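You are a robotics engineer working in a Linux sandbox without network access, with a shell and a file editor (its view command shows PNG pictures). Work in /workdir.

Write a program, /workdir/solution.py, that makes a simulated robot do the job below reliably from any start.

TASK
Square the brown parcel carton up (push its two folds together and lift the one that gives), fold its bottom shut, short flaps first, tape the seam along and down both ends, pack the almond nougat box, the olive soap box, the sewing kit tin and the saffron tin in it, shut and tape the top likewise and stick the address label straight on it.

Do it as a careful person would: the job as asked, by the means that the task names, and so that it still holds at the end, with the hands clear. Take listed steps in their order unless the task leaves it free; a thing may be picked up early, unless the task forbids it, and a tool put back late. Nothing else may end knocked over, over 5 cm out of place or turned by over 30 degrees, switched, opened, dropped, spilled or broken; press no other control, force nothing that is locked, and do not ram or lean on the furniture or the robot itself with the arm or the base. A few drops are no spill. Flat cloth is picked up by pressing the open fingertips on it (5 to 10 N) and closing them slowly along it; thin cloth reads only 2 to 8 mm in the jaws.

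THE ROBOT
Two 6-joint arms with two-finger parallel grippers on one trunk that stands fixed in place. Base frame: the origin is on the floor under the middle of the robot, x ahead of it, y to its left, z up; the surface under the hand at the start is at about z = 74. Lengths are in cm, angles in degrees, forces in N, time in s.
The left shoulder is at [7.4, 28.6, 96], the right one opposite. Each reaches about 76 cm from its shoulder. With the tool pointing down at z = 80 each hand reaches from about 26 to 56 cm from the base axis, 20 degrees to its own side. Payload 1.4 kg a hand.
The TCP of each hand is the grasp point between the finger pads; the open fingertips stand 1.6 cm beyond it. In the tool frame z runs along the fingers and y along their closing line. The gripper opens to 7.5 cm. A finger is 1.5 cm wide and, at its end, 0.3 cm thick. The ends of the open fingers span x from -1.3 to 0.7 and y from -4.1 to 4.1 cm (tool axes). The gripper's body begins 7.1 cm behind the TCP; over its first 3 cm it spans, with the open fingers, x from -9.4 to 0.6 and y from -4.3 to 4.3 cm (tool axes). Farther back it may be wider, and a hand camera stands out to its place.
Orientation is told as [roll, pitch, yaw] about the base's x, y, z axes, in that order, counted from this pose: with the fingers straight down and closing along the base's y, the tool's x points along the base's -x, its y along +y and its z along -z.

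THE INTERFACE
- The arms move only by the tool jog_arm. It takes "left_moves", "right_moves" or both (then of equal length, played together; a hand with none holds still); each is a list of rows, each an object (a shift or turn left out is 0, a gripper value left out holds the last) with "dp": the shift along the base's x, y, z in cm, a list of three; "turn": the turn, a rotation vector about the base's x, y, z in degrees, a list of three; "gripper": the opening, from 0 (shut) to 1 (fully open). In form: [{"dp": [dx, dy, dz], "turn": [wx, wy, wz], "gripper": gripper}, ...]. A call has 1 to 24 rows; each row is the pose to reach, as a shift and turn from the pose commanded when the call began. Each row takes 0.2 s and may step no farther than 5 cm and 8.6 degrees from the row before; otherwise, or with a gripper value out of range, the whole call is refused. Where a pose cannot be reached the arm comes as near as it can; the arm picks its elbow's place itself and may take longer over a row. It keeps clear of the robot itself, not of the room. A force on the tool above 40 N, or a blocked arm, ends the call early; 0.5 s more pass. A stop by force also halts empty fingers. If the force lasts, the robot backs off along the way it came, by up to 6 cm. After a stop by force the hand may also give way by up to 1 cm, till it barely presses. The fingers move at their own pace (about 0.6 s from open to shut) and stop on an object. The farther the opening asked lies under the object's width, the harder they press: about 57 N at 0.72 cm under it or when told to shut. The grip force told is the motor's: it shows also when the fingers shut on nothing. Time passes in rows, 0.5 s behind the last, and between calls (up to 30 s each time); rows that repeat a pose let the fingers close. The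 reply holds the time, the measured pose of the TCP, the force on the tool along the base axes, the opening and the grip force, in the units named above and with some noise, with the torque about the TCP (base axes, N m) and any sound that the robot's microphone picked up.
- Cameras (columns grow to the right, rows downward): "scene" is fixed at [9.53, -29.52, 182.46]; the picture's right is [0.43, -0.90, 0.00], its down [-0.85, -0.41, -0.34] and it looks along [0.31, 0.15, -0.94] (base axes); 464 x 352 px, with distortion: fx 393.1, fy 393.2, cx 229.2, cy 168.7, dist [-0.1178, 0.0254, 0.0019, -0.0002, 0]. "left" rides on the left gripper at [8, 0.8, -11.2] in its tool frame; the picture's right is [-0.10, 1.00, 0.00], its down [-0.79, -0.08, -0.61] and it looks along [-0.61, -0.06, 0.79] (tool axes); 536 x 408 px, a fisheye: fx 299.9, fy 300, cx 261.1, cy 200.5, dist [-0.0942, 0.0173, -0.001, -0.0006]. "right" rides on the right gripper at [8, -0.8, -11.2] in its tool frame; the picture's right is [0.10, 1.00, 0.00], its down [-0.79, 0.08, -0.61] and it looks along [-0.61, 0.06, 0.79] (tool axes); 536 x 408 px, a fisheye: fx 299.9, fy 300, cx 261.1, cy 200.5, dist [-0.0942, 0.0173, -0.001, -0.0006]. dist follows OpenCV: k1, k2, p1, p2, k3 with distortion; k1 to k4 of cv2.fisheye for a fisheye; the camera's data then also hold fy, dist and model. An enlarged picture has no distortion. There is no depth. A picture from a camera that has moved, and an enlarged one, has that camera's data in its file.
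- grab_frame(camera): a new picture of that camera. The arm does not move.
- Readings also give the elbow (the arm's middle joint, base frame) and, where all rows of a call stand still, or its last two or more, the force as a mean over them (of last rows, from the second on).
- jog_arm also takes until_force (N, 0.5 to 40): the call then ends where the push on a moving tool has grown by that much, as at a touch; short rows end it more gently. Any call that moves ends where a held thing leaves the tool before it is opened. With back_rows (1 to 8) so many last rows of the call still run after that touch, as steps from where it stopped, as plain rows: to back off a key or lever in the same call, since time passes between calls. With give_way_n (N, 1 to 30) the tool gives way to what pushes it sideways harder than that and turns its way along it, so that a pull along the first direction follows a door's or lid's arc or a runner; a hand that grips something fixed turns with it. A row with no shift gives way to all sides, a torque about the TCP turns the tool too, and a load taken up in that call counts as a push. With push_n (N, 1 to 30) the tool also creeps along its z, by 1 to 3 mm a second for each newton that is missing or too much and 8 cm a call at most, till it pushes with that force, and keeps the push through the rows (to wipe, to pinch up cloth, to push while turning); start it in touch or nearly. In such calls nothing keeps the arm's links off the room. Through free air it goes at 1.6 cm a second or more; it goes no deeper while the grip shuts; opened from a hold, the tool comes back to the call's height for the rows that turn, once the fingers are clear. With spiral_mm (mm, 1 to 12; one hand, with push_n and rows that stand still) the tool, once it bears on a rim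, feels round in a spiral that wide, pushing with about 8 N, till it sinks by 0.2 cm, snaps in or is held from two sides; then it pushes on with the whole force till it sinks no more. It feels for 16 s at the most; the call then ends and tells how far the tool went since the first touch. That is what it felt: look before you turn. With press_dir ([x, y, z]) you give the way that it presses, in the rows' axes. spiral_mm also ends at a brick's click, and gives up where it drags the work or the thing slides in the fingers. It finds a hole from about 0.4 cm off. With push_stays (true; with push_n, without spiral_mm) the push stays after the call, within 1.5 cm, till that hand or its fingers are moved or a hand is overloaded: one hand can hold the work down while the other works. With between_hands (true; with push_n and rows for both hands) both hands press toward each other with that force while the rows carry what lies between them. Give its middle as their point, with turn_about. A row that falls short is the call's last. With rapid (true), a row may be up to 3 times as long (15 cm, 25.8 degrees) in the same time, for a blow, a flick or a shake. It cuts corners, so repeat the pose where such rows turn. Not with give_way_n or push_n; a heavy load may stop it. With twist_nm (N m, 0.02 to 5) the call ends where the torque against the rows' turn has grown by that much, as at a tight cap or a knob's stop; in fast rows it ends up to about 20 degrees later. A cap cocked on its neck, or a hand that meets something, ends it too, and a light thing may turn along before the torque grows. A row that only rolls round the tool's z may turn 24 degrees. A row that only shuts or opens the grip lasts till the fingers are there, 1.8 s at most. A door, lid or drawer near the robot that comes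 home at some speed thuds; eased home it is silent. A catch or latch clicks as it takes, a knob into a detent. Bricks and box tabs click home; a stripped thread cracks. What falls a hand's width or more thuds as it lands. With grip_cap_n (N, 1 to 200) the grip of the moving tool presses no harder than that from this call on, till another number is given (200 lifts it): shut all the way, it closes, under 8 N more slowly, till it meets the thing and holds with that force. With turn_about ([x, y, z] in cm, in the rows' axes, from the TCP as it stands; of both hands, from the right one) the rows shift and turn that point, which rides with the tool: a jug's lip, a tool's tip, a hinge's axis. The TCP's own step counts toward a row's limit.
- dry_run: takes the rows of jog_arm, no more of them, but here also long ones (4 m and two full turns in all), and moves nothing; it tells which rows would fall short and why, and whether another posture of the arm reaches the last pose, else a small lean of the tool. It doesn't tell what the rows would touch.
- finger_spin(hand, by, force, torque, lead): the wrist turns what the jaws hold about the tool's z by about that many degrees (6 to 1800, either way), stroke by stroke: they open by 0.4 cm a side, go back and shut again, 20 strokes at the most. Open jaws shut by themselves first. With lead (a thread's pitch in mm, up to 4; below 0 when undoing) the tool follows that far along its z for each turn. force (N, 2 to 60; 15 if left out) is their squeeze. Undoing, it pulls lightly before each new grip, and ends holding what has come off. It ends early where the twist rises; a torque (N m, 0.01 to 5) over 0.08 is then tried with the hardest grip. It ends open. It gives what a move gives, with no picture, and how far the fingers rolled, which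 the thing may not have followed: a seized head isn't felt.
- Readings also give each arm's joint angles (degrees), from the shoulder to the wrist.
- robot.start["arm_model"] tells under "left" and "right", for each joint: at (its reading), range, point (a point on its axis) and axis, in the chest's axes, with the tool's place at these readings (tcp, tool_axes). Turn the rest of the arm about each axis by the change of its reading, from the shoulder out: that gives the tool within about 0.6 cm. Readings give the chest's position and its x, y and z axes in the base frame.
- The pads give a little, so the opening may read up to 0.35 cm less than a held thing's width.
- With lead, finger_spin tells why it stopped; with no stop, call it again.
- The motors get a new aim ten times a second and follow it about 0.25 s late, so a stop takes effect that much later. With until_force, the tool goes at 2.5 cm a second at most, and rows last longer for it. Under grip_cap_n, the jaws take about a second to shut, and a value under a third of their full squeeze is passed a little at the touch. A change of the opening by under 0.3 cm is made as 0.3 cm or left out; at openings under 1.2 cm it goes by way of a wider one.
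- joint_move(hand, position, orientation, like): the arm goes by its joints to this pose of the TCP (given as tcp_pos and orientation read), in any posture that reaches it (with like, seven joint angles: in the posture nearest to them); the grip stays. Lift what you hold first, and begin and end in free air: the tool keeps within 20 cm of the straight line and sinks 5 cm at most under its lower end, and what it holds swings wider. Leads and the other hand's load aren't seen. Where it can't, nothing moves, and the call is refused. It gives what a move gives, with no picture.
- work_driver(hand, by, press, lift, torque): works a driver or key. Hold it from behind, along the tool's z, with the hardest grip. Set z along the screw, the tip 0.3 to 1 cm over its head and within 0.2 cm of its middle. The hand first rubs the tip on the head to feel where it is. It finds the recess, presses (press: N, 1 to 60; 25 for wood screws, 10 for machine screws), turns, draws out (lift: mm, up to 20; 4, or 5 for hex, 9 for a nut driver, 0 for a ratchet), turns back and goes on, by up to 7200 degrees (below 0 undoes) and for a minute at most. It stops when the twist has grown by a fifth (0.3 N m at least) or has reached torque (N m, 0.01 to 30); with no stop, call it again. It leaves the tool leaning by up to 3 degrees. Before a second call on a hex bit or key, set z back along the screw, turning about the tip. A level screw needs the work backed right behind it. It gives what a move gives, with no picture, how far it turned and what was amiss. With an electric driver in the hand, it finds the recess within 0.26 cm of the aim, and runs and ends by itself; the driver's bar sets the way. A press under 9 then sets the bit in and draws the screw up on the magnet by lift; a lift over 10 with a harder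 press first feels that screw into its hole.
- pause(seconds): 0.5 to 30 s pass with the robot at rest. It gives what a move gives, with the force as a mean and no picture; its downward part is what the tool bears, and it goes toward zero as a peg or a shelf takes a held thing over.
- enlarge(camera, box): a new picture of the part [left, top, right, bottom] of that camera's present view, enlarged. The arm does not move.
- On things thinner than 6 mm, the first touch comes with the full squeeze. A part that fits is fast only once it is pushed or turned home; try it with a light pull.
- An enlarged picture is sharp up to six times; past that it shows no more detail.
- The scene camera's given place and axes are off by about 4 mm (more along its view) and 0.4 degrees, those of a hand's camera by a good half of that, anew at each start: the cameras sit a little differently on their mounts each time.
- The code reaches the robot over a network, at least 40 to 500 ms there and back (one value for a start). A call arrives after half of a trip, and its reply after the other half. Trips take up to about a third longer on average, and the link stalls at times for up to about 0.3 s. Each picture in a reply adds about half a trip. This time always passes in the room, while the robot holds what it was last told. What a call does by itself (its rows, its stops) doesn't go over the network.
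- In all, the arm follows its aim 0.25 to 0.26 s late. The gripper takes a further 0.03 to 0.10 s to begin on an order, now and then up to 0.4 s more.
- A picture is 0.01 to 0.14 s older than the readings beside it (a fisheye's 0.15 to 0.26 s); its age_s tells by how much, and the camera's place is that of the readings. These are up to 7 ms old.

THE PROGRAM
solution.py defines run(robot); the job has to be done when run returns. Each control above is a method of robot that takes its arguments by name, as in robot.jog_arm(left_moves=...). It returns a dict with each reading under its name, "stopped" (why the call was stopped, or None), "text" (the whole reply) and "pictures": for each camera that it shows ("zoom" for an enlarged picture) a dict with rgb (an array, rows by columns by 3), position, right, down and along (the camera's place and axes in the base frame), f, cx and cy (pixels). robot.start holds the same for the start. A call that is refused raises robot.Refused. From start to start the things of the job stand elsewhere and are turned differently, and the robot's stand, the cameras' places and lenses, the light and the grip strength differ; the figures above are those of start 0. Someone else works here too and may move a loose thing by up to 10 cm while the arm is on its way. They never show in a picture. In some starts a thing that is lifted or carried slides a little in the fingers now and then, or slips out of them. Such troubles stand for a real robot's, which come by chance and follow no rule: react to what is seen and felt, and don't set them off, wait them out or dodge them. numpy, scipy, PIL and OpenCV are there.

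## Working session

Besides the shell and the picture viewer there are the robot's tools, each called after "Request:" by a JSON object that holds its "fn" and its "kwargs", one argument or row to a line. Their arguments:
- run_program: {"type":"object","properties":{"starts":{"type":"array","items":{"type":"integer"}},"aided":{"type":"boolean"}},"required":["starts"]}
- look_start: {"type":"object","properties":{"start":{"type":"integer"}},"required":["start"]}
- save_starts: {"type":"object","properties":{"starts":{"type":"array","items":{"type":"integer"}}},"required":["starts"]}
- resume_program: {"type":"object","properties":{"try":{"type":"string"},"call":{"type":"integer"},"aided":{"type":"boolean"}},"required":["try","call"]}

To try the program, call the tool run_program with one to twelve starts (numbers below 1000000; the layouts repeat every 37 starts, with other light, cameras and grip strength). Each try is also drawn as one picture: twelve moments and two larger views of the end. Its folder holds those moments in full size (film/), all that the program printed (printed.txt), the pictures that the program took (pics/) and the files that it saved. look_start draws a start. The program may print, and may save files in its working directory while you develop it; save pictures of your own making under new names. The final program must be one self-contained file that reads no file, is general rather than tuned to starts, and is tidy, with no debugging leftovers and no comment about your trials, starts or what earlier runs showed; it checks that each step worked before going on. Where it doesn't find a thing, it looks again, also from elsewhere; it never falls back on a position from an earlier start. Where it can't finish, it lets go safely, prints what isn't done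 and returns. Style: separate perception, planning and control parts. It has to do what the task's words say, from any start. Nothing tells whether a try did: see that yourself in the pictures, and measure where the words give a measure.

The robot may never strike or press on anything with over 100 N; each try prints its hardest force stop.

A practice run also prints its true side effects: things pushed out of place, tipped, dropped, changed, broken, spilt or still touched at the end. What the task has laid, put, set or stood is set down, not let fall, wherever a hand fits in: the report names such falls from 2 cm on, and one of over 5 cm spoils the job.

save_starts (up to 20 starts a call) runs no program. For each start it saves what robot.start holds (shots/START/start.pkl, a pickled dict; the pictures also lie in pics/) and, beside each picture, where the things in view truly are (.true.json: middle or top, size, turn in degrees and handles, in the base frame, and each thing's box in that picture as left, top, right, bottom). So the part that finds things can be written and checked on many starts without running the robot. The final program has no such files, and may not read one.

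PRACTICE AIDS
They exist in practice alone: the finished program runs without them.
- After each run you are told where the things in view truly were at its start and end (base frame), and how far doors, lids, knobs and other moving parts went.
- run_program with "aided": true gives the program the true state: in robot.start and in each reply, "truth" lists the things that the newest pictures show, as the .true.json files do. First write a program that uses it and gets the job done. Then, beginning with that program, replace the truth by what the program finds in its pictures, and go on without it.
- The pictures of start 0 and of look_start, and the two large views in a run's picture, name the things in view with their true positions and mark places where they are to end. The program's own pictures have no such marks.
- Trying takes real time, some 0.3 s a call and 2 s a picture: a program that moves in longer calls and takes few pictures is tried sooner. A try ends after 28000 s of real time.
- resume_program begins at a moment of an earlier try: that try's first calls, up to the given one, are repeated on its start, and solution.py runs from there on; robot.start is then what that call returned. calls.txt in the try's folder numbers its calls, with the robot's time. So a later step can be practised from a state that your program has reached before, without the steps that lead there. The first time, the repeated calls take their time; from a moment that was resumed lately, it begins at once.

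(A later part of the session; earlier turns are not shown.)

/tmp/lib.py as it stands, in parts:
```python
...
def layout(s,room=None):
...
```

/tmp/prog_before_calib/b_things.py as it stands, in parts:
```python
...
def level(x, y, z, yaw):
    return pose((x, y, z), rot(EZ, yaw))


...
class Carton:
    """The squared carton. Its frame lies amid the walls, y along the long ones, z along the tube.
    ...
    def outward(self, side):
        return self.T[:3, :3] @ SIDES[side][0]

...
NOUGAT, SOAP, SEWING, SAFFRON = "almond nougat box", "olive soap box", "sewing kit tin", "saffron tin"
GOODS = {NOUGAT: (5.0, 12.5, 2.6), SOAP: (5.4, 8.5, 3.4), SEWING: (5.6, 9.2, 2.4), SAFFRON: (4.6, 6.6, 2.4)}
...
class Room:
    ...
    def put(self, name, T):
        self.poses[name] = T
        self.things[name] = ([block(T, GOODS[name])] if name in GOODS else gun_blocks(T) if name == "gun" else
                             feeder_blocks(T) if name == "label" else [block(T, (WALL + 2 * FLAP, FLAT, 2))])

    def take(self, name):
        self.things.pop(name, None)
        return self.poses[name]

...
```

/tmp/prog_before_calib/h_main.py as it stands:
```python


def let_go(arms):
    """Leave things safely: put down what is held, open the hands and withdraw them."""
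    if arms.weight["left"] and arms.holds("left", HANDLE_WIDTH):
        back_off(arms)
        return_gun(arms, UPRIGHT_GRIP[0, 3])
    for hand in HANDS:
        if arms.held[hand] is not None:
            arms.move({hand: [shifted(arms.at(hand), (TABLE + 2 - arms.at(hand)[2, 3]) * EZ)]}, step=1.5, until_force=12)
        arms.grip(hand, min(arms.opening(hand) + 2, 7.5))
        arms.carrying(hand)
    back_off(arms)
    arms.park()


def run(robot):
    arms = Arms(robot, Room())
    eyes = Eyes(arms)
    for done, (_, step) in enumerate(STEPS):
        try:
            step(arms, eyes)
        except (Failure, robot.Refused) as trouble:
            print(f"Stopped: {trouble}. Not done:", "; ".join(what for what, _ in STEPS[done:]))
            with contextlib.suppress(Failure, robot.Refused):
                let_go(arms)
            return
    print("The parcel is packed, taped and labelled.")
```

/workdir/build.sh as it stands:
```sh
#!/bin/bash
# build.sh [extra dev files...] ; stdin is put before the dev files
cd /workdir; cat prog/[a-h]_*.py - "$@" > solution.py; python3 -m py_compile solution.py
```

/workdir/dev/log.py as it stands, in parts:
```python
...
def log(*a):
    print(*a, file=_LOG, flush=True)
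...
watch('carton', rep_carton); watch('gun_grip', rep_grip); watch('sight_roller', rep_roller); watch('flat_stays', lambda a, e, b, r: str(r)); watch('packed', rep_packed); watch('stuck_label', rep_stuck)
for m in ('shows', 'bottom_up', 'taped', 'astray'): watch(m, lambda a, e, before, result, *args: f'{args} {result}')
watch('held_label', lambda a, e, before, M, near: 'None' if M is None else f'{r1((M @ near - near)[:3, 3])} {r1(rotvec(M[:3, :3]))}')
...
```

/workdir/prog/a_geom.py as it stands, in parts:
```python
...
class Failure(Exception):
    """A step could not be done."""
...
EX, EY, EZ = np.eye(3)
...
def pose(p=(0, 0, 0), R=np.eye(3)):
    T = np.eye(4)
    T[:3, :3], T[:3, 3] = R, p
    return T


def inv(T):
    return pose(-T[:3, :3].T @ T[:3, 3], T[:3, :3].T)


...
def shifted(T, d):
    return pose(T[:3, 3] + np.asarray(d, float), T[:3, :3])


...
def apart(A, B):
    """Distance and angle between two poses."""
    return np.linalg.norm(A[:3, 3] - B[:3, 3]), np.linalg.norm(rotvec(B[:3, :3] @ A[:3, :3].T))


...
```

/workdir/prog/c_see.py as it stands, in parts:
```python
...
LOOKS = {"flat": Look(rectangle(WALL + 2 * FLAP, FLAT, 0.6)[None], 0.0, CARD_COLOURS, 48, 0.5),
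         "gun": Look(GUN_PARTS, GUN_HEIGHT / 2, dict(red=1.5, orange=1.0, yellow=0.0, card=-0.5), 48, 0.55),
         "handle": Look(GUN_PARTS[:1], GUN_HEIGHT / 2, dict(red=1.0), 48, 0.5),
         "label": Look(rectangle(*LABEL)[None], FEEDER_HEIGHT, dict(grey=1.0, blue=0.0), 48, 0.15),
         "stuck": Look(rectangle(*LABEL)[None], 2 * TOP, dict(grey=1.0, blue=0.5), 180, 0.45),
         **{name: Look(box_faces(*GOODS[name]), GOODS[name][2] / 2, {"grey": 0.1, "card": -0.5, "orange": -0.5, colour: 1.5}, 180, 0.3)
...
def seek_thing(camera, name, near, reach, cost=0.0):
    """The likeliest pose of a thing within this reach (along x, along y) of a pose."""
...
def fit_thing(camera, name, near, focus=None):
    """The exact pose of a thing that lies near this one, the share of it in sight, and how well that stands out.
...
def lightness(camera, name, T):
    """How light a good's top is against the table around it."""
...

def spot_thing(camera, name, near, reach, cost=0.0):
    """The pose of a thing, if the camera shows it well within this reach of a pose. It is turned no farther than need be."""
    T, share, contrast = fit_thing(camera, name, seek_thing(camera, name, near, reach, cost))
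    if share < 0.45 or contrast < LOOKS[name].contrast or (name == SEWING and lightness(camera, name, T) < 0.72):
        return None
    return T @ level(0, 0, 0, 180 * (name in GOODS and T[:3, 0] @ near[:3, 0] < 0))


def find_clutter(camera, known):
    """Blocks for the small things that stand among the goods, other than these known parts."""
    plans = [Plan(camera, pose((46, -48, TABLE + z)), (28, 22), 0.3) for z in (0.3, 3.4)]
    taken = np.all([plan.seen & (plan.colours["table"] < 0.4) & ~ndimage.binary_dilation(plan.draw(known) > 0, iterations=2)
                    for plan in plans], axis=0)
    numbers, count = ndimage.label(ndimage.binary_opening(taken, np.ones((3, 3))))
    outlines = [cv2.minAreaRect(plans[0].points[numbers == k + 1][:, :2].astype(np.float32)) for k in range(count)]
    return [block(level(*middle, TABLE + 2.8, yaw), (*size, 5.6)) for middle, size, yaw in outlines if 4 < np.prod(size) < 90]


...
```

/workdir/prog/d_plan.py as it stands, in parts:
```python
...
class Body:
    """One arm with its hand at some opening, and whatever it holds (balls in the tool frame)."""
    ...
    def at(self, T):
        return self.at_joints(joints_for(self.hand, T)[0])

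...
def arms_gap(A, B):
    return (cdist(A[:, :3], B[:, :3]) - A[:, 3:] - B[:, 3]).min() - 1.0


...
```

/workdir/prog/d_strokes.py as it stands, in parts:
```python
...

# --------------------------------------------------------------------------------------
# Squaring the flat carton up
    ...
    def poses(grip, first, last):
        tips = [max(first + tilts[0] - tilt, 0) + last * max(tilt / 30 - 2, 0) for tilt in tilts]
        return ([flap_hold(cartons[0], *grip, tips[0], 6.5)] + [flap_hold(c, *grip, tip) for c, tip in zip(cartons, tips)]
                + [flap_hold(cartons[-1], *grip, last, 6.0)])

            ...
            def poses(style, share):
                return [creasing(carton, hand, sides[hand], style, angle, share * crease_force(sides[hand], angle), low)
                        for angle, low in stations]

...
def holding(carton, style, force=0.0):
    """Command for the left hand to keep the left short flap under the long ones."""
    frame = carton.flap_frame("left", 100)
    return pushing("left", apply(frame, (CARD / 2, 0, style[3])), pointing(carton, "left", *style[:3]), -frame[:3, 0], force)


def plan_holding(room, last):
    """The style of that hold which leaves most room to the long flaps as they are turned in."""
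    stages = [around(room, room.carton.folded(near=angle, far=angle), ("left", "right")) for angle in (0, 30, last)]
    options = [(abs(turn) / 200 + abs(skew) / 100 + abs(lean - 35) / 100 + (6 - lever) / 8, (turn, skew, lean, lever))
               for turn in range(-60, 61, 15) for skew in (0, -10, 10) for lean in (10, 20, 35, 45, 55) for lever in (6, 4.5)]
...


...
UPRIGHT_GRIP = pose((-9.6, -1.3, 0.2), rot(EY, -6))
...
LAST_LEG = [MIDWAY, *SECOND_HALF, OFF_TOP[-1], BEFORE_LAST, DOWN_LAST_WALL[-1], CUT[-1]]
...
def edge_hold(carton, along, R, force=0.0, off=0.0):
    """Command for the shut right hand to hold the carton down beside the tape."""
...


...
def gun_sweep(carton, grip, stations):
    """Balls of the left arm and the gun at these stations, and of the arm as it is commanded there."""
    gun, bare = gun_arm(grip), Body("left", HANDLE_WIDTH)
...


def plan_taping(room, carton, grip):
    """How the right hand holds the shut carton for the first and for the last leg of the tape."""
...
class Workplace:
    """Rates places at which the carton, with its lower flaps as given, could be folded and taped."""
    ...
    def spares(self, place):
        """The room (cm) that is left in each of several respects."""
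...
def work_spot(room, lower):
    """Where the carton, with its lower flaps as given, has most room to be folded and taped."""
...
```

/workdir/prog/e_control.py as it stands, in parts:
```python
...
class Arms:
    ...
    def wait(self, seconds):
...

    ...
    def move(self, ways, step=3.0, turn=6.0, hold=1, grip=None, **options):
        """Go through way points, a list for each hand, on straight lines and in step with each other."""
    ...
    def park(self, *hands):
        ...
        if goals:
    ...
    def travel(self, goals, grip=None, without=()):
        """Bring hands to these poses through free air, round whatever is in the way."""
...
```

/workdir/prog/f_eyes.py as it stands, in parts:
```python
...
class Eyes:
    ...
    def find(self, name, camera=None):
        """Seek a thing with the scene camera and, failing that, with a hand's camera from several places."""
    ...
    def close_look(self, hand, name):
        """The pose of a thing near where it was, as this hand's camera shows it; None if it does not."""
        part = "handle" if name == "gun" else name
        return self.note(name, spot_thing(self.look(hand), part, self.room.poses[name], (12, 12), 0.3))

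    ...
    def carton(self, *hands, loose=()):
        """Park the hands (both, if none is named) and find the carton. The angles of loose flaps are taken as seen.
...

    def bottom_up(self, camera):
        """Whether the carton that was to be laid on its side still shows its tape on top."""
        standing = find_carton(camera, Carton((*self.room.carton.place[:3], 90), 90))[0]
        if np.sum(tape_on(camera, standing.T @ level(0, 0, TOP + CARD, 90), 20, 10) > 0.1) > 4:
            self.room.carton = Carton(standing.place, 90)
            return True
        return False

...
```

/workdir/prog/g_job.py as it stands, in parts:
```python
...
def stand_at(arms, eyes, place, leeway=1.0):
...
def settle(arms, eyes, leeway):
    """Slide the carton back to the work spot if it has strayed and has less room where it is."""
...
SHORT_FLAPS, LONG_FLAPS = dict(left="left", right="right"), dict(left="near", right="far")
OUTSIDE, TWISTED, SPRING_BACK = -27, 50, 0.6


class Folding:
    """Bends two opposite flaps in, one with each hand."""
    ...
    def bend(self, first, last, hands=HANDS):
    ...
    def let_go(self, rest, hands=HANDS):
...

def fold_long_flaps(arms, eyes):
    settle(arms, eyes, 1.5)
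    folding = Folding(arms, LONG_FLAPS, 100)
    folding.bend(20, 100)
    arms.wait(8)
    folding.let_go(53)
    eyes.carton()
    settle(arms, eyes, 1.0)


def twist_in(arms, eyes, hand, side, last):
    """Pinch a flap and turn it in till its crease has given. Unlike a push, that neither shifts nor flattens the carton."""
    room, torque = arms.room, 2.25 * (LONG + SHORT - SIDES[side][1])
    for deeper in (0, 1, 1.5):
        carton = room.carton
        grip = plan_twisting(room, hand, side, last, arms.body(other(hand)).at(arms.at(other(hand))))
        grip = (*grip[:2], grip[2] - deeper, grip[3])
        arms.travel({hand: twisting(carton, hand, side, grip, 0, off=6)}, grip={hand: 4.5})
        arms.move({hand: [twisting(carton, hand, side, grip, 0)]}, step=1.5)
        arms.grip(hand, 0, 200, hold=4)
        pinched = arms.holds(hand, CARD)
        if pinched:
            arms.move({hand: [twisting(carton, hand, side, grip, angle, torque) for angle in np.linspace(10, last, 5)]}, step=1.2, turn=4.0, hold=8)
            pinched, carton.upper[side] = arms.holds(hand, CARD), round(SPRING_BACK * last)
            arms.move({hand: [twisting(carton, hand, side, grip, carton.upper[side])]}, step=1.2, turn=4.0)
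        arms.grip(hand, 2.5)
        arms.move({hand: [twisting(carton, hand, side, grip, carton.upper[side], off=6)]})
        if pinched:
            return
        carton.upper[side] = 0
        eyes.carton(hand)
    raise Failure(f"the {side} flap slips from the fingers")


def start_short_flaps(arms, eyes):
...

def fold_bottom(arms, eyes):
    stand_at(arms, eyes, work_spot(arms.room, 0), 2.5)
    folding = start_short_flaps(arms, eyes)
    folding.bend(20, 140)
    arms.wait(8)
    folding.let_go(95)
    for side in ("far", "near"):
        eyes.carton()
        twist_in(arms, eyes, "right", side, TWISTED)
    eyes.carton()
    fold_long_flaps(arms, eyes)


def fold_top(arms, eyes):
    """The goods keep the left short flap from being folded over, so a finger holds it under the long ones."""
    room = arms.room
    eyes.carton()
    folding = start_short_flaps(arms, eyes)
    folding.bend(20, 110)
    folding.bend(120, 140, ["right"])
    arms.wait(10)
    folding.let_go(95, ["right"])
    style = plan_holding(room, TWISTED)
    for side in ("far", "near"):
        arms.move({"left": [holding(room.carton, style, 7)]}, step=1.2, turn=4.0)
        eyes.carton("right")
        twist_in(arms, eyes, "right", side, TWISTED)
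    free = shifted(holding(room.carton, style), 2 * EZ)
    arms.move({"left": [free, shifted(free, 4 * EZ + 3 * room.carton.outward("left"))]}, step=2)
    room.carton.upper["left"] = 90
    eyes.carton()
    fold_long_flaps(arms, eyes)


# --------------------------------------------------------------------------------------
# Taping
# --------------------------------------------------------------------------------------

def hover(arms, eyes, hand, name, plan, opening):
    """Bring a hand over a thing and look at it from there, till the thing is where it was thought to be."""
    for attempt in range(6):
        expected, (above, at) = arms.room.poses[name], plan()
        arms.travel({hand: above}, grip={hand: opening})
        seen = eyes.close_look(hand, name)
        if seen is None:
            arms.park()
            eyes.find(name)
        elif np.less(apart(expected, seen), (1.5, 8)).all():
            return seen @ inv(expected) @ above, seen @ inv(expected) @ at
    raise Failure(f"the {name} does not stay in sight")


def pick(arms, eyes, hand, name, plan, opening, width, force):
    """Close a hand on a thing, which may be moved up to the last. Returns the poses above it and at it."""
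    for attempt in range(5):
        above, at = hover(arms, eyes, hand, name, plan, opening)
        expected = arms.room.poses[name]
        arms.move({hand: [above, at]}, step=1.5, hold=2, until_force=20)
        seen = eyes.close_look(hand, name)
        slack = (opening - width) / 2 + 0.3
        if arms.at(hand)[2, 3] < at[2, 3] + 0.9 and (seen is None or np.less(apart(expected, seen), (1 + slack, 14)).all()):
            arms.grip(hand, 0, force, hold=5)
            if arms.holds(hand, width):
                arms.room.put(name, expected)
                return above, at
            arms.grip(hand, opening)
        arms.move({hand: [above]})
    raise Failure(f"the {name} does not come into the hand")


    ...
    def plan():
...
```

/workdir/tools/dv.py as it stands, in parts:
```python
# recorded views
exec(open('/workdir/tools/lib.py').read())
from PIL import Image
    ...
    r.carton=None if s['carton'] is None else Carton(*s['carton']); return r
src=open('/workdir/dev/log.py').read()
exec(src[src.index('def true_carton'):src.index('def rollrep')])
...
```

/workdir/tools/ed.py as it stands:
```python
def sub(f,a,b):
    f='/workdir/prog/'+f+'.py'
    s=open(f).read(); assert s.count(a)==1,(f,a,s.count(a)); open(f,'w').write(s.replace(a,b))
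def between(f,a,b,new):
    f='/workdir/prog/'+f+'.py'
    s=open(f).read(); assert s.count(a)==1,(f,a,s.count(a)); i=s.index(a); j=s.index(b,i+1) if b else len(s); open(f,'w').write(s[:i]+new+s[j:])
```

```bash
cd /workdir; export OMP_NUM_THREADS=1 OPENBLAS_NUM_THREADS=1; cat > /tmp/e.py <<'E'
exec(open('/workdir/tools/ed.py').read())
between('c_see','def spot_thing(','def find_clutter','''def spot_thing(camera, name, near, reach, cost=0.0, doubt=0.0):
    """The pose of a thing, if the camera shows it well within this reach of a pose. It is turned no farther than need be.

    Away from that pose it has to stand out better, by doubt."""
    T, share, contrast = fit_thing(camera, name, seek_thing(camera, name, near, reach, cost))
    T = T @ level(0, 0, 0, 180 * (name in GOODS and T[:3, 0] @ near[:3, 0] < 0))
    least = LOOKS[name].contrast + doubt * np.greater(apart(near, T), (2, 10)).any()
    return None if share < 0.45 or contrast < least or (name == SEWING and lightness(camera, name, T) < 0.72) else T


''')
sub('f_eyes','(12, 12), 0.3))','(12, 12), 0.3, 0.15))')
sub('f_eyes','''    def bottom_up(''','''    def flaps_stay(self, sides, usual, *hands):
        """Whether these flaps stay folded in about as far as creased ones usually do."""
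        self.carton(*hands, loose=sides)
        upper = self.room.carton.upper
        upper.update({side: usual for side in sides if upper[side] > usual - 17})
        return all(upper[side] == usual for side in sides)

    def bottom_up(''')
between('g_job','def hover(','def pick(','''def hover(arms, eyes, hand, name, plan, opening):
    """Bring a hand over a thing and look at it, from there or else from afar, till the thing is where it was thought to be."""
    confirmed = False
    for attempt in range(6):
        expected, (above, at) = arms.room.poses[name], plan()
        arms.travel({hand: above}, grip={hand: opening})
        seen = eyes.close_look(hand, name)
        if seen is None and confirmed:
            return above, at
        if seen is None:
            arms.park()
            confirmed = np.less(apart(expected, eyes.find(name)), (1.5, 8)).all()
        elif np.less(apart(expected, seen), (1.5, 8)).all():
            return seen @ inv(expected) @ above, seen @ inv(expected) @ at
    raise Failure(f"the {name} does not stay in sight")


''')
between('g_job','def fold_long_flaps(','def twist_in','''def fold_long_flaps(arms, eyes):
    for attempt in range(3):
        settle(arms, eyes, 1.5)
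        folding = Folding(arms, LONG_FLAPS, 100)
        folding.bend(20, 100)
        arms.wait(8)
        folding.let_go(LONG_REST)
        if eyes.flaps_stay(("near", "far"), LONG_REST):
            return settle(arms, eyes, 1.0)
    raise Failure("the long flaps do not stay folded")


''')
sub('g_job','OUTSIDE, TWISTED, SPRING_BACK = -27, 50, 0.6','OUTSIDE, TWISTED, SPRING_BACK = -27, 50, 0.6\nSHORT_REST, LONG_REST = 95, 53  # the angles to which folded flaps spring back')
between('g_job','def fold_bottom(','# ------','''def fold_bottom(arms, eyes):
    stand_at(arms, eyes, work_spot(arms.room, 0), 2.5)
    folding = start_short_flaps(arms, eyes)
    for attempt in range(3):
        folding.bend(20, 140)
        arms.wait(8)
        folding.let_go(SHORT_REST)
        if eyes.flaps_stay(("left", "right"), SHORT_REST):
            break
        folding = Folding(arms, SHORT_FLAPS, 140)
    else:
        raise Failure("the short flaps do not stay folded")
    for side in ("far", "near"):
        twist_in(arms, eyes, "right", side, TWISTED)
        eyes.carton()
    fold_long_flaps(arms, eyes)


def fold_top(arms, eyes):
    """The goods keep the left short flap from being folded over, so a finger holds it under the long ones."""
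    room = arms.room
    eyes.carton()
    folding = start_short_flaps(arms, eyes)
    folding.bend(20, 110)
    folding.bend(120, 140, ["right"])
    arms.wait(10)
    folding.let_go(SHORT_REST, ["right"])
    style = plan_holding(room, TWISTED)
    for side in ("far", "near"):
        arms.move({"left": [holding(room.carton, style, 7)]}, step=1.2, turn=4.0)
        eyes.carton("right")
        twist_in(arms, eyes, "right", side, TWISTED)
    free = shifted(holding(room.carton, style), 2 * EZ)
    arms.move({"left": [free, shifted(free, 4 * EZ + 3 * room.carton.outward("left"))]}, step=2)
    room.carton.upper["left"] = 90
    eyes.carton()
    fold_long_flaps(arms, eyes)


''')
s=open('/workdir/dev/log.py').read()
s=s.replace("for m in ('shows',","for m in ('flaps_stay', 'shows',")
open('/workdir/dev/log.py','w').write(s)
E
python3 /tmp/e.py; echo "" | ./build.sh dev/log.py; cat > /tmp/ws.py <<'E'
exec(open('/workdir/tools/lib.py').read())
import time
for s in map(int,sys.argv[1:]):
    room=layout(s); room.take('flat'); out=f'{s} e{room.near_edge:.0f} gun{np.round(room.poses["gun"][:2,3]).astype(int)}'
    for lower in (0,90):
        t0=time.time(); p=work_spot(room,lower); dt=time.time()-t0; sp=np.array(list(Workplace(room,lower).spares(p)))
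        room.carton=Carton(p,90,lower); room.take('gun')
        seam,edge=plan_taping(room,room.carton,UPRIGHT_GRIP)
        sw=gun_sweep(room.carton,UPRIGHT_GRIP,LAST_LEG); g=[arms_gap(sw,Body('right').at(edge_hold(room.carton,*edge,f))) for f in (0,12)]
        room.put('gun',room.poses['gun']); room.carton=None
        out+=f' | {p[:3].astype(int)} stand {sp[0]:.1f} m {sp[1:15:2].min():.1f}@{sp[1:15:2].argmin()} r {sp[2:15:2].min():.1f} arm {sp[-1]:.1f} ({g[0]:.1f} {g[1]:.1f} a{edge[0]}) {dt:.0f}s'
    print(out)
E
python3 /tmp/ws.py 0 4 8 11 12 13 > /tmp/o1 & python3 /tmp/ws.py 17 22 29 31 35 36 > /tmp/o2; wait; cat /tmp/o1 /tmp/o2
```

```text
0 e21 gun[45 27] | [ 42   2 -49] stand 2.4 m 3.2@3 r 9.1 arm 2.6 (1.7 1.9 a0) 0s | [ 42   2 -52] stand 2.7 m 2.7@0 r 4.4 arm 2.6 (1.7 1.8 a0) 0s
4 e17 gun[40 15] | [ 42  -2 -46] stand -0.5 m -0.7@0 r 12.5 arm -0.8 (-1.3 -1.0 a0) 5s | [ 42   0 -40] stand -2.0 m -1.8@0 r 6.9 arm -1.2 (-1.0 -0.9 a7) 4s
8 e31 gun[55 18] | [ 43  -6 -55] stand 1.7 m 0.9@2 r 1.7 arm 1.2 (-0.5 -0.2 a4) 4s | [ 43  -5 -58] stand 1.0 m 1.1@2 r 1.9 arm 1.0 (0.2 0.3 a0) 5s
11 e21 gun[47 16] | [ 41  -7 -58] stand 1.5 m 1.0@2 r 1.9 arm 1.5 (0.4 0.7 a0) 5s | [ 40  -6 -61] stand 0.8 m 0.6@0 r 4.2 arm 1.7 (1.1 1.1 a0) 7s
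12 e21 gun[45 21] | [ 42  -2 -55] stand 1.6 m 1.6@0 r 3.4 arm 3.2 (2.2 2.4 a0) 1s | [ 39  -2 -52] stand 0.9 m 0.5@0 r 6.0 arm 0.1 (-0.6 -0.6 a0) 10s
13 e20 gun[41 31] | [ 40   3 -46] stand 2.7 m 1.6@0 r 10.5 arm 1.7 (1.0 1.5 a0) 0s | [ 39   7 -37] stand 1.3 m 1.1@0 r 5.1 arm 1.3 (2.0 1.3 a7) 5s
17 e36 gun[60 19] | [ 44  -4 -52] stand 1.0 m 2.1@2 r 3.2 arm 1.3 (-0.4 0.0 a4) 7s | [ 42  -4 -58] stand 1.5 m 2.6@2 r 3.9 arm 1.5 (0.8 0.8 a0) 9s
22 e17 gun[36 22] | [ 40   0 -49] stand 1.1 m 1.7@3 r 11.1 arm 1.4 (0.9 1.1 a0) 2s | [ 39   1 -49] stand 1.1 m 0.7@1 r 5.6 arm 1.1 (0.6 0.5 a0) 4s
29 e21 gun[46 16] | [ 43  -5 -55] stand 1.0 m 0.9@2 r 1.7 arm 1.8 (0.0 0.4 a4) 5s | [ 42  -3 -55] stand -0.4 m 0.2@0 r 5.5 arm 0.9 (0.2 0.3 a0) 8s
31 e27 gun[52 16] | [ 41  -8 -58] stand 1.9 m 0.9@2 r 1.8 arm 1.0 (-0.2 0.2 a0) 4s | [ 41  -7 -61] stand 1.3 m 1.2@2 r 2.1 arm 0.9 (0.2 0.3 a0) 6s
35 e30 gun[66 38] | [ 43   2 -49] stand 5.2 m 3.9@3 r 7.3 arm 2.4 (1.3 1.8 a0) 0s | [ 43   2 -49] stand 5.2 m 2.7@0 r 5.1 arm 1.5 (1.3 1.1 a7) 0s
36 e21 gun[46 16] | [ 41  -7 -58] stand 1.4 m 1.0@2 r 1.9 arm 1.5 (0.4 0.7 a0) 5s | [ 43  -5 -58] stand 1.0 m 0.7@0 r 1.9 arm 1.0 (0.2 0.3 a0) 6s
```

```bash
cd /workdir && ls prog tools dev && wc -l prog/*.py && ls -la solution.py && cat build.sh && ls runs | tail -5
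```

```text
dev:
calib.py
layouts.py
log.py
log_old.py
probe.py
truth_eyes.py

prog:
a_geom.py
b_things.py
bounds
c_see.py
d_plan.py
d_strokes.py
e_control.py
f_eyes.py
g_job.py
h_main.py

tools:
dv.py
ed.py
fake.py
keep.sh
lg.py
lib.py
m.py
mklayouts.py
res.py
rl.py
tr.py
   219 prog/a_geom.py
   130 prog/b_things.py
   544 prog/c_see.py
   192 prog/d_plan.py
   498 prog/d_strokes.py
   173 prog/e_control.py
   240 prog/f_eyes.py
   639 prog/g_job.py
    28 prog/h_main.py
  2663 total
-rw-r--r-- 1 agent agent 146229 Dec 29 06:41 solution.py
#!/bin/bash
# build.sh [extra dev files...] ; stdin is put before the dev files
cd /workdir; cat prog/[a-h]_*.py - "$@" > solution.py; python3 -m py_compile solution.py
136_start47
136_start52
136_start54
136_start59
137_start0
```

```bash
cd /workdir && cat prog/h_main.py && cat dev/log.py
```

```text
def let_go(arms, eyes):
    """Leave things safely: put down what is held, open the hands and withdraw them."""
    if arms.weight["left"] and arms.holds("left", HANDLE_WIDTH):
        back_off(arms)
        return_gun(arms, eyes, UPRIGHT_GRIP)
    for hand in HANDS:
        if arms.held[hand] is not None:
            arms.move({hand: [shifted(arms.at(hand), (TABLE + 2 - arms.at(hand)[2, 3]) * EZ)]}, step=1.5, until_force=12)
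        arms.grip(hand, min(arms.opening(hand) + 2, 7.5))
        arms.carrying(hand)
    back_off(arms)
    arms.park()


def run(robot):
    arms = Arms(robot, Room())
    eyes = Eyes(arms)
    for done, (_, step) in enumerate(STEPS):
        try:
            step(arms, eyes)
        except (Failure, robot.Refused) as trouble:
            print(f"Stopped: {trouble}. Not done:", "; ".join(what for what, _ in STEPS[done:]))
            with contextlib.suppress(Failure, robot.Refused):
                let_go(arms, eyes)
            return
    print("The parcel is packed, taped and labelled.")


# ---- development only: logging, truth, resuming ----
import pickle, traceback, time as _time
np.set_printoptions(suppress=True, linewidth=200, precision=2)
_LOG = open('log.txt', 'w')
def log(*a):
    print(*a, file=_LOG, flush=True)
def room_state(r):
    c = r.carton
    return dict(things=dict(r.things), poses=dict(r.poses), gun_home=r.gun_home, near_edge=r.near_edge, carton=None if c is None else (c.place.copy(), dict(c.upper), c.lower, c.skew))
def set_room(r, s):
    r.things, r.poses, r.near_edge = dict(s['things']), dict(s['poses']), s['near_edge']
    r.gun_home = s.get('gun_home')
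    r.carton = None if s['carton'] is None else Carton(*s['carton'])
def phase():
    st = [f.name for f in traceback.extract_stack()]
    return '/'.join([f for f in st if f not in ('<module>', 'call', 'play', 'move', 'grip', '<lambda>', 'run', '__init__', 'phase', '_run_module_as_main', 'outer', 'rep_carton', '<listcomp>', '_run_code')][-2:])
_Arms = Arms
class Arms(_Arms):
    def __init__(self, robot, room):
        super().__init__(robot, room)
        self.n = 0; self.views = []; self.pics = []; self.trace = []
        self.T = {}; self.merge()
    def merge(self):
        self.T.update(self.truth())
    def call(self, name, **k):
        r = super().call(name, **k); self.n += 1
        if r.get('pictures'): self.pics.append((self.n, list(r['pictures'])[0]))
        if r.get('heard') and r['heard'].replace('rip', '').strip(', '): log('  HEARD', self.n, phase(), r['heard'])
        if r.get('stopped'): log('  STOP', self.n, phase(), r['stopped'][:110])
        for key in r:
            if 'out of reach' in key: log('  SHORT', self.n, phase(), key[:5], r[key][:110])
        return r
    def play(self, rows, grip=None, **o):
        s = super().play(rows, grip, **o)
        self.trace.append(dict(n=self.n, phase=phase(), t=self.state['time_s'], aim=dict(self.aim), at={h: self.at(h) for h in HANDS}, F={h: self.force(h) for h in HANDS},
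                               opening={h: self.opening(h) for h in HANDS}, heard=list(self.heard), room=room_state(self.room), held=dict(self.held), weight=dict(self.weight)))
        return s
    def truth(self):
        return {t["name"].replace("brown parcel carton ", ""): t for t in self.state.get("truth", [])}
    def record(self, tag, **ctx):
        self.views.append(dict(tag=tag, n=self.n, pics=self.pics, truth=self.truth(), at={h: self.at(h) for h in HANDS}, opening={h: self.opening(h) for h in HANDS}, room=room_state(self.room), **ctx))
        self.pics = []
    def dump(self):
        pickle.dump(self.views, open('views.pkl', 'wb')); pickle.dump(self.trace, open('trace.pkl', 'wb'))
_route = route
def route(body, A, B, obstacles):
    nodes, lack = _route(body, A, B, obstacles)
    if lack > 1.0: log('  route lacks', body.hand, phase(), round(lack, 1), len(nodes))
    return nodes, lack

def true_carton(T, old):
    """(place, corner, upper angles, lower angles) from the truth."""
    walls = [t for k, t in T.items() if k.endswith('wall')]
    F = [(k, vec(*t['pivot']), vec(*t['axis']), t['now']) for k, t in T.items() if k.endswith('flap')]
    if not F: return old.place, 90, {}, {}, -1, 0
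    if walls: ax = vec(*walls[0]['axis'])
    else: ax = old.T[:3, 2]
    tilt = math.degrees(math.asin(min(1, abs(ax[2]))))
    model = Carton((*old.place[:3], 90 if tilt > 45 else 0), old.upper, old.lower)
    for it in range(3):
        pairs = []
        for k, p, a, now in F:
            short = k.split()[0] in ('left', 'right')
            c = [(np.linalg.norm(model.flap_frame(s, 0, e)[:3, 3] - p), s, e) for s in (('left', 'right') if short else ('near', 'far')) for e in (1, -1)]
            _, s, e = min(c); pairs.append((s, e, p, a, now))
        if tilt > 45: dy = np.mean([wrap(yaw_of(a) - yaw_of(model.flap_frame(s, 0, e)[:3, 1]), 180) for s, e, p, a, now in pairs])
        else: dy = wrap(yaw_of(ax) - model.yaw, 180)
        model = model.moved(model.place + (0, 0, dy, 0))
        d = np.mean([p - model.flap_frame(s, 0, e)[:3, 3] for s, e, p, a, now in pairs], axis=0)
        model = model.moved(model.place + (d[0], d[1], 0, 0))
    w = (T.get('left wall') or T.get('right wall') or {}).get('now', 90)
    if tilt < 45 and 'inside' in T and not old.lower:
        c = T['inside']; p = np.r_[c['top'][:2], 0] + 4.5 * heading(model.yaw) - 8.6 * cosd(w) * heading(model.yaw + 90)
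        if np.linalg.norm(p[:2] - model.place[:2]) < 3: model = model.moved((*p[:2], model.yaw, 0))
    return model.place, w, {s: round(now) for s, e, p, a, now in pairs if e == 1}, {s: round(now) for s, e, p, a, now in pairs if e == -1}, round(tilt), round(d[2], 1)
def true_gun(T, Y):
    t = T['red tape gun']; c = vec(*t['centre']); m = vec(*t['handles'][0]); d = c - m
    n = unit(np.cross(d, Y)); X = rot(n, -math.degrees(math.atan2(1.7, 9.4))) @ unit(d)
    return pose(c, np.column_stack([X, np.cross(n, X), n]))
def true_pose(T, name):
    if name == 'flat':
        c = T['inside']; yaw = c['yaw'] + 90
        return level(*(np.r_[c['top'][:2], 74] + 4.5 * heading(yaw) - 8.5 * heading(yaw + 90)), wrap(yaw, 180))
    t = T[{'gun': 'red tape gun', 'label': 'address label'}.get(name, name)]
    return level(*t['centre'], t['yaw'] + 90 * (name == 'label'))
def rollrep(a, tag, grip=None):
    a.look('scene'); T = a.truth(); s = ''; a.pics.pop()
    tc = true_carton(T, a.room.carton); C = a.room.carton if tc is None else a.room.carton.moved(tc[0])
    if 'red tape gun' in T:
        G = inv(C.T) @ true_gun(T, a.at('left')[:3, 1]); r = apply(G, ROLLER)
        s = f's {-r[1]:.1f} n {r[0]:.1f} z {r[2] - TOP:.1f} g {math.degrees(math.asin(G[1, 0])):.0f} side {math.degrees(math.asin(G[0, 0])):.0f}'
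    if grip is not None:
        G = inv(a.room.carton.T) @ a.at('left') @ inv(grip); r = apply(G, ROLLER)
        s += f' | read s {-r[1]:.1f} n {r[0]:.1f} z {r[2] - TOP:.1f} g {math.degrees(math.asin(G[1, 0])):.0f} side {math.degrees(math.asin(G[0, 0])):.0f}'
    log(f'  [{a.n}]', tag, s, '| box', None if tc is None else np.round(tc[0] - a.room.carton.place, 1)[:3], None if tc is None else [tc[2].get(k) for k in ('near', 'far')], *a.heard)
if globals().get('ROLLREP', False):
    _roll = Taping.roll
    def roll(self, stations, **o):
        r = _roll(self, stations, **o); rollrep(self.arms, str(tuple(round(float(v), 1) for v in stations[-1])), self.grip); return r
    Taping.roll = roll

CAL = []; _cal = calibrate_arms
def calibrate_arms(views, flat):
    r = _cal(views, flat); CAL.append((len(r[-1]), round(float(np.median(r[-1])), 2))); return r
def r1(v): return np.round(np.asarray(v, float), 1).tolist()
def off_true(a, name, T):
    try: t = true_pose(a.truth(), name)
    except KeyError: return 'no truth'
    return f'err {r1((T - t)[:3, 3])} {wrap(yaw_of(T[:3, 0]) - yaw_of(t[:3, 0]), 360 if name == "gun" else 180):.0f}'
def watch(method, report):
    inner = getattr(Eyes, method)
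    def outer(self, *args, **k):
        a = self.arms; before = dict(room=room_state(a.room), mounts=dict(self.mounts), bias=dict(BIAS), greys=dict(self.greys)); t0 = _time.process_time(); result = 'RAISED'
        try:
            result = inner(self, *args, **k); return result
        finally:
            keep = [x for x in args if not isinstance(x, Camera)]
            a.record(method, args=keep, result=None if isinstance(result, Camera) else result, before=before, phase=phase())
            try: text = result if isinstance(result, str) else report(a, self, before, result, *keep)
            except Exception as e: text = 'report failed ' + repr(e)
            if text is not None: log(f'  [{a.n}]', method, text, *([f'cpu {dt:.0f}'] if (dt := _time.process_time() - t0) > 8 else []))
    outer.__name__ = method; setattr(Eyes, method, outer)
def rep_carton(a, e, before, result, *hands):
    new, old = a.room.carton, Carton(*before['room']['carton'])
    place, w, up, low, tilt, dz = true_carton(a.truth(), new)
    return f'{phase().split("/")[0]} {r1(new.place)} moved {r1((new.place - old.place)[:3])} err {r1((new.place - place)[:3])} corner {90 - new.skew:.0f}/{w} tilt {tilt} dz {dz} {up} {low if new.lower else ""}'
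def rep_grip(a, e, before, g, *args):
    T = a.truth(); s = f'{r1(g[:3, 3])} {rotvec(g[:3, :3])[1]:.1f}'
    if 'red tape gun' not in T: return s
    tool = a.at('left'); G = true_gun(T, tool[:3, 1]); t = inv(G) @ tool
    return s + f' true {r1(t[:3, 3])} {rotvec(t[:3, :3])[1]:.1f} roller err {r1(apply(tool @ inv(g), ROLLER) - apply(G, ROLLER))}'
def rep_roller(a, e, before, seen, grip, *args):
    T = a.truth(); tool = a.at('left'); C = inv(a.room.carton.T)[:3, :3]; read = apply(tool @ inv(grip), ROLLER)
    if 'red tape gun' not in T: return 'no truth ' + ('None' if seen is None else f'{r1(C @ (seen - read))}')
    true = apply(true_gun(T, tool[:3, 1]), ROLLER)
    return f'read err {r1(C @ (read - true))} seen err ' + ('None' if seen is None else f'{r1(C @ (seen - true))}') + f' true n {apply(inv(a.room.carton.T), true)[0]:.1f}'
def rep_packed(a, e, before, result, name):
    T, C = a.truth(), inv(a.room.carton.T)
    return f'{result} ' + str([(k.split()[1], r1(apply(C, T[k]['centre'])), T[k].get('tilt')) for k in GOODS if k in T and k not in a.room.things])
def rep_stuck(a, e, before, result, place):
    t = a.truth().get('address label'); C = a.room.carton
    return ('None' if result is None else f'{r1(apply(inv(C.T), result[:3, 3]))} {wrap(yaw_of(result[:3, 0]) - C.yaw, 90):.0f}') + ('' if not t else f" true {r1(apply(inv(C.T), t['centre']))} {wrap(t['yaw'] - C.yaw, 90):.0f} tilt {t['tilt']}")
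seen_rep = lambda name: lambda a, e, before, T, *args: (n := name or args[-1]).split()[min(1, n.count(' '))] + (' UNSEEN' if T is None else f' {r1(T[:2, 3])} {yaw_of(T[:3, 0]):.0f} ' + off_true(a, n, T))
watch('find', seen_rep(None)); watch('flat', seen_rep('flat')); watch('close_look', seen_rep(None))
watch('calibrate', lambda a, e, *x: f"{[r1(BIAS[h][:6]) for h in HANDS]} flat {off_true(a, 'flat', a.room.poses['flat'])} scene {r1(apply(e.mounts['scene'], (42, 0, 74)) - (42, 0, 74))} {CAL}"); watch('bounds', lambda a, e, *x: f'edge {a.room.near_edge:.1f} leaflet {r1(a.room.things["leaflet"][0][0][:2, 3])}')
watch('goods', lambda a, e, *x: f'clutter {len(a.room.things["clutter"])}')
watch('carton', rep_carton); watch('gun_grip', rep_grip); watch('sight_roller', rep_roller); watch('flat_stays', lambda a, e, b, r: str(r)); watch('packed', rep_packed); watch('stuck_label', rep_stuck)
for m in ('flaps_stay', 'shows', 'bottom_up', 'taped', 'astray'): watch(m, lambda a, e, before, result, *args: f'{args} {result}')
watch('held_label', lambda a, e, before, M, near: 'None' if M is None else f'{r1((M @ near - near)[:3, 3])} {r1(rotvec(M[:3, :3]))}')

def run(robot):
    arms = Arms(robot, Room()); eyes = Eyes(arms); first, last = 0, globals().get('LAST', 99); snaps = {}
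    R = globals().get('RESUME')
    if R:
        first, arms.n, arms.aim, arms.rests = R['step'], R['n'], R['aim'], R['rests']; set_room(arms.room, R['room']); eyes.__dict__.update(R['eyes']); BIAS.update(R['bias'])
    try:
        for i, (what, step) in list(enumerate(STEPS))[first:last + 1]:
            snaps[i] = dict(step=i, n=arms.n, aim=dict(arms.aim), rests=dict(arms.rests), room=room_state(arms.room), eyes={k: v for k, v in eyes.__dict__.items() if k in ('mounts', 'greys')}, bias=dict(BIAS))
            pickle.dump(snaps, open('snaps.pkl', 'wb'))
            log(f'== {i} {what} [{arms.n}] t{arms.state["time_s"]:.0f}')
            step(arms, eyes); arms.dump()
        i += 1
        snaps[i] = dict(step=i, n=arms.n, aim=dict(arms.aim), rests=dict(arms.rests), room=room_state(arms.room), eyes={k: v for k, v in eyes.__dict__.items() if k in ('mounts', 'greys')}, bias=dict(BIAS))
        pickle.dump(snaps, open('snaps.pkl', 'wb'))
        log(f'== done [{arms.n}] t{arms.state["time_s"]:.0f}')
    except Exception as e:
        log('FAILED', arms.n, repr(e), ' < '.join(f'{f.name}:{f.lineno}' for f in traceback.extract_tb(e.__traceback__)[::-1])); print('FAILED', what, repr(e))
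        if isinstance(e, (Failure, robot.Refused)) and globals().get('LETGO'): let_go(arms, eyes)
    arms.dump()
```

```bash
cd /workdir && echo "" | ./build.sh dev/log.py && grep -c "" solution.py && grep -n "^LAST\|^RESUME\|^ROLLREP" solution.py | cut -c1-60
```

```text
2835
1398:LAST_LEG = [MIDWAY, *SECOND_HALF, OFF_TOP[-1], BEFORE_L
```

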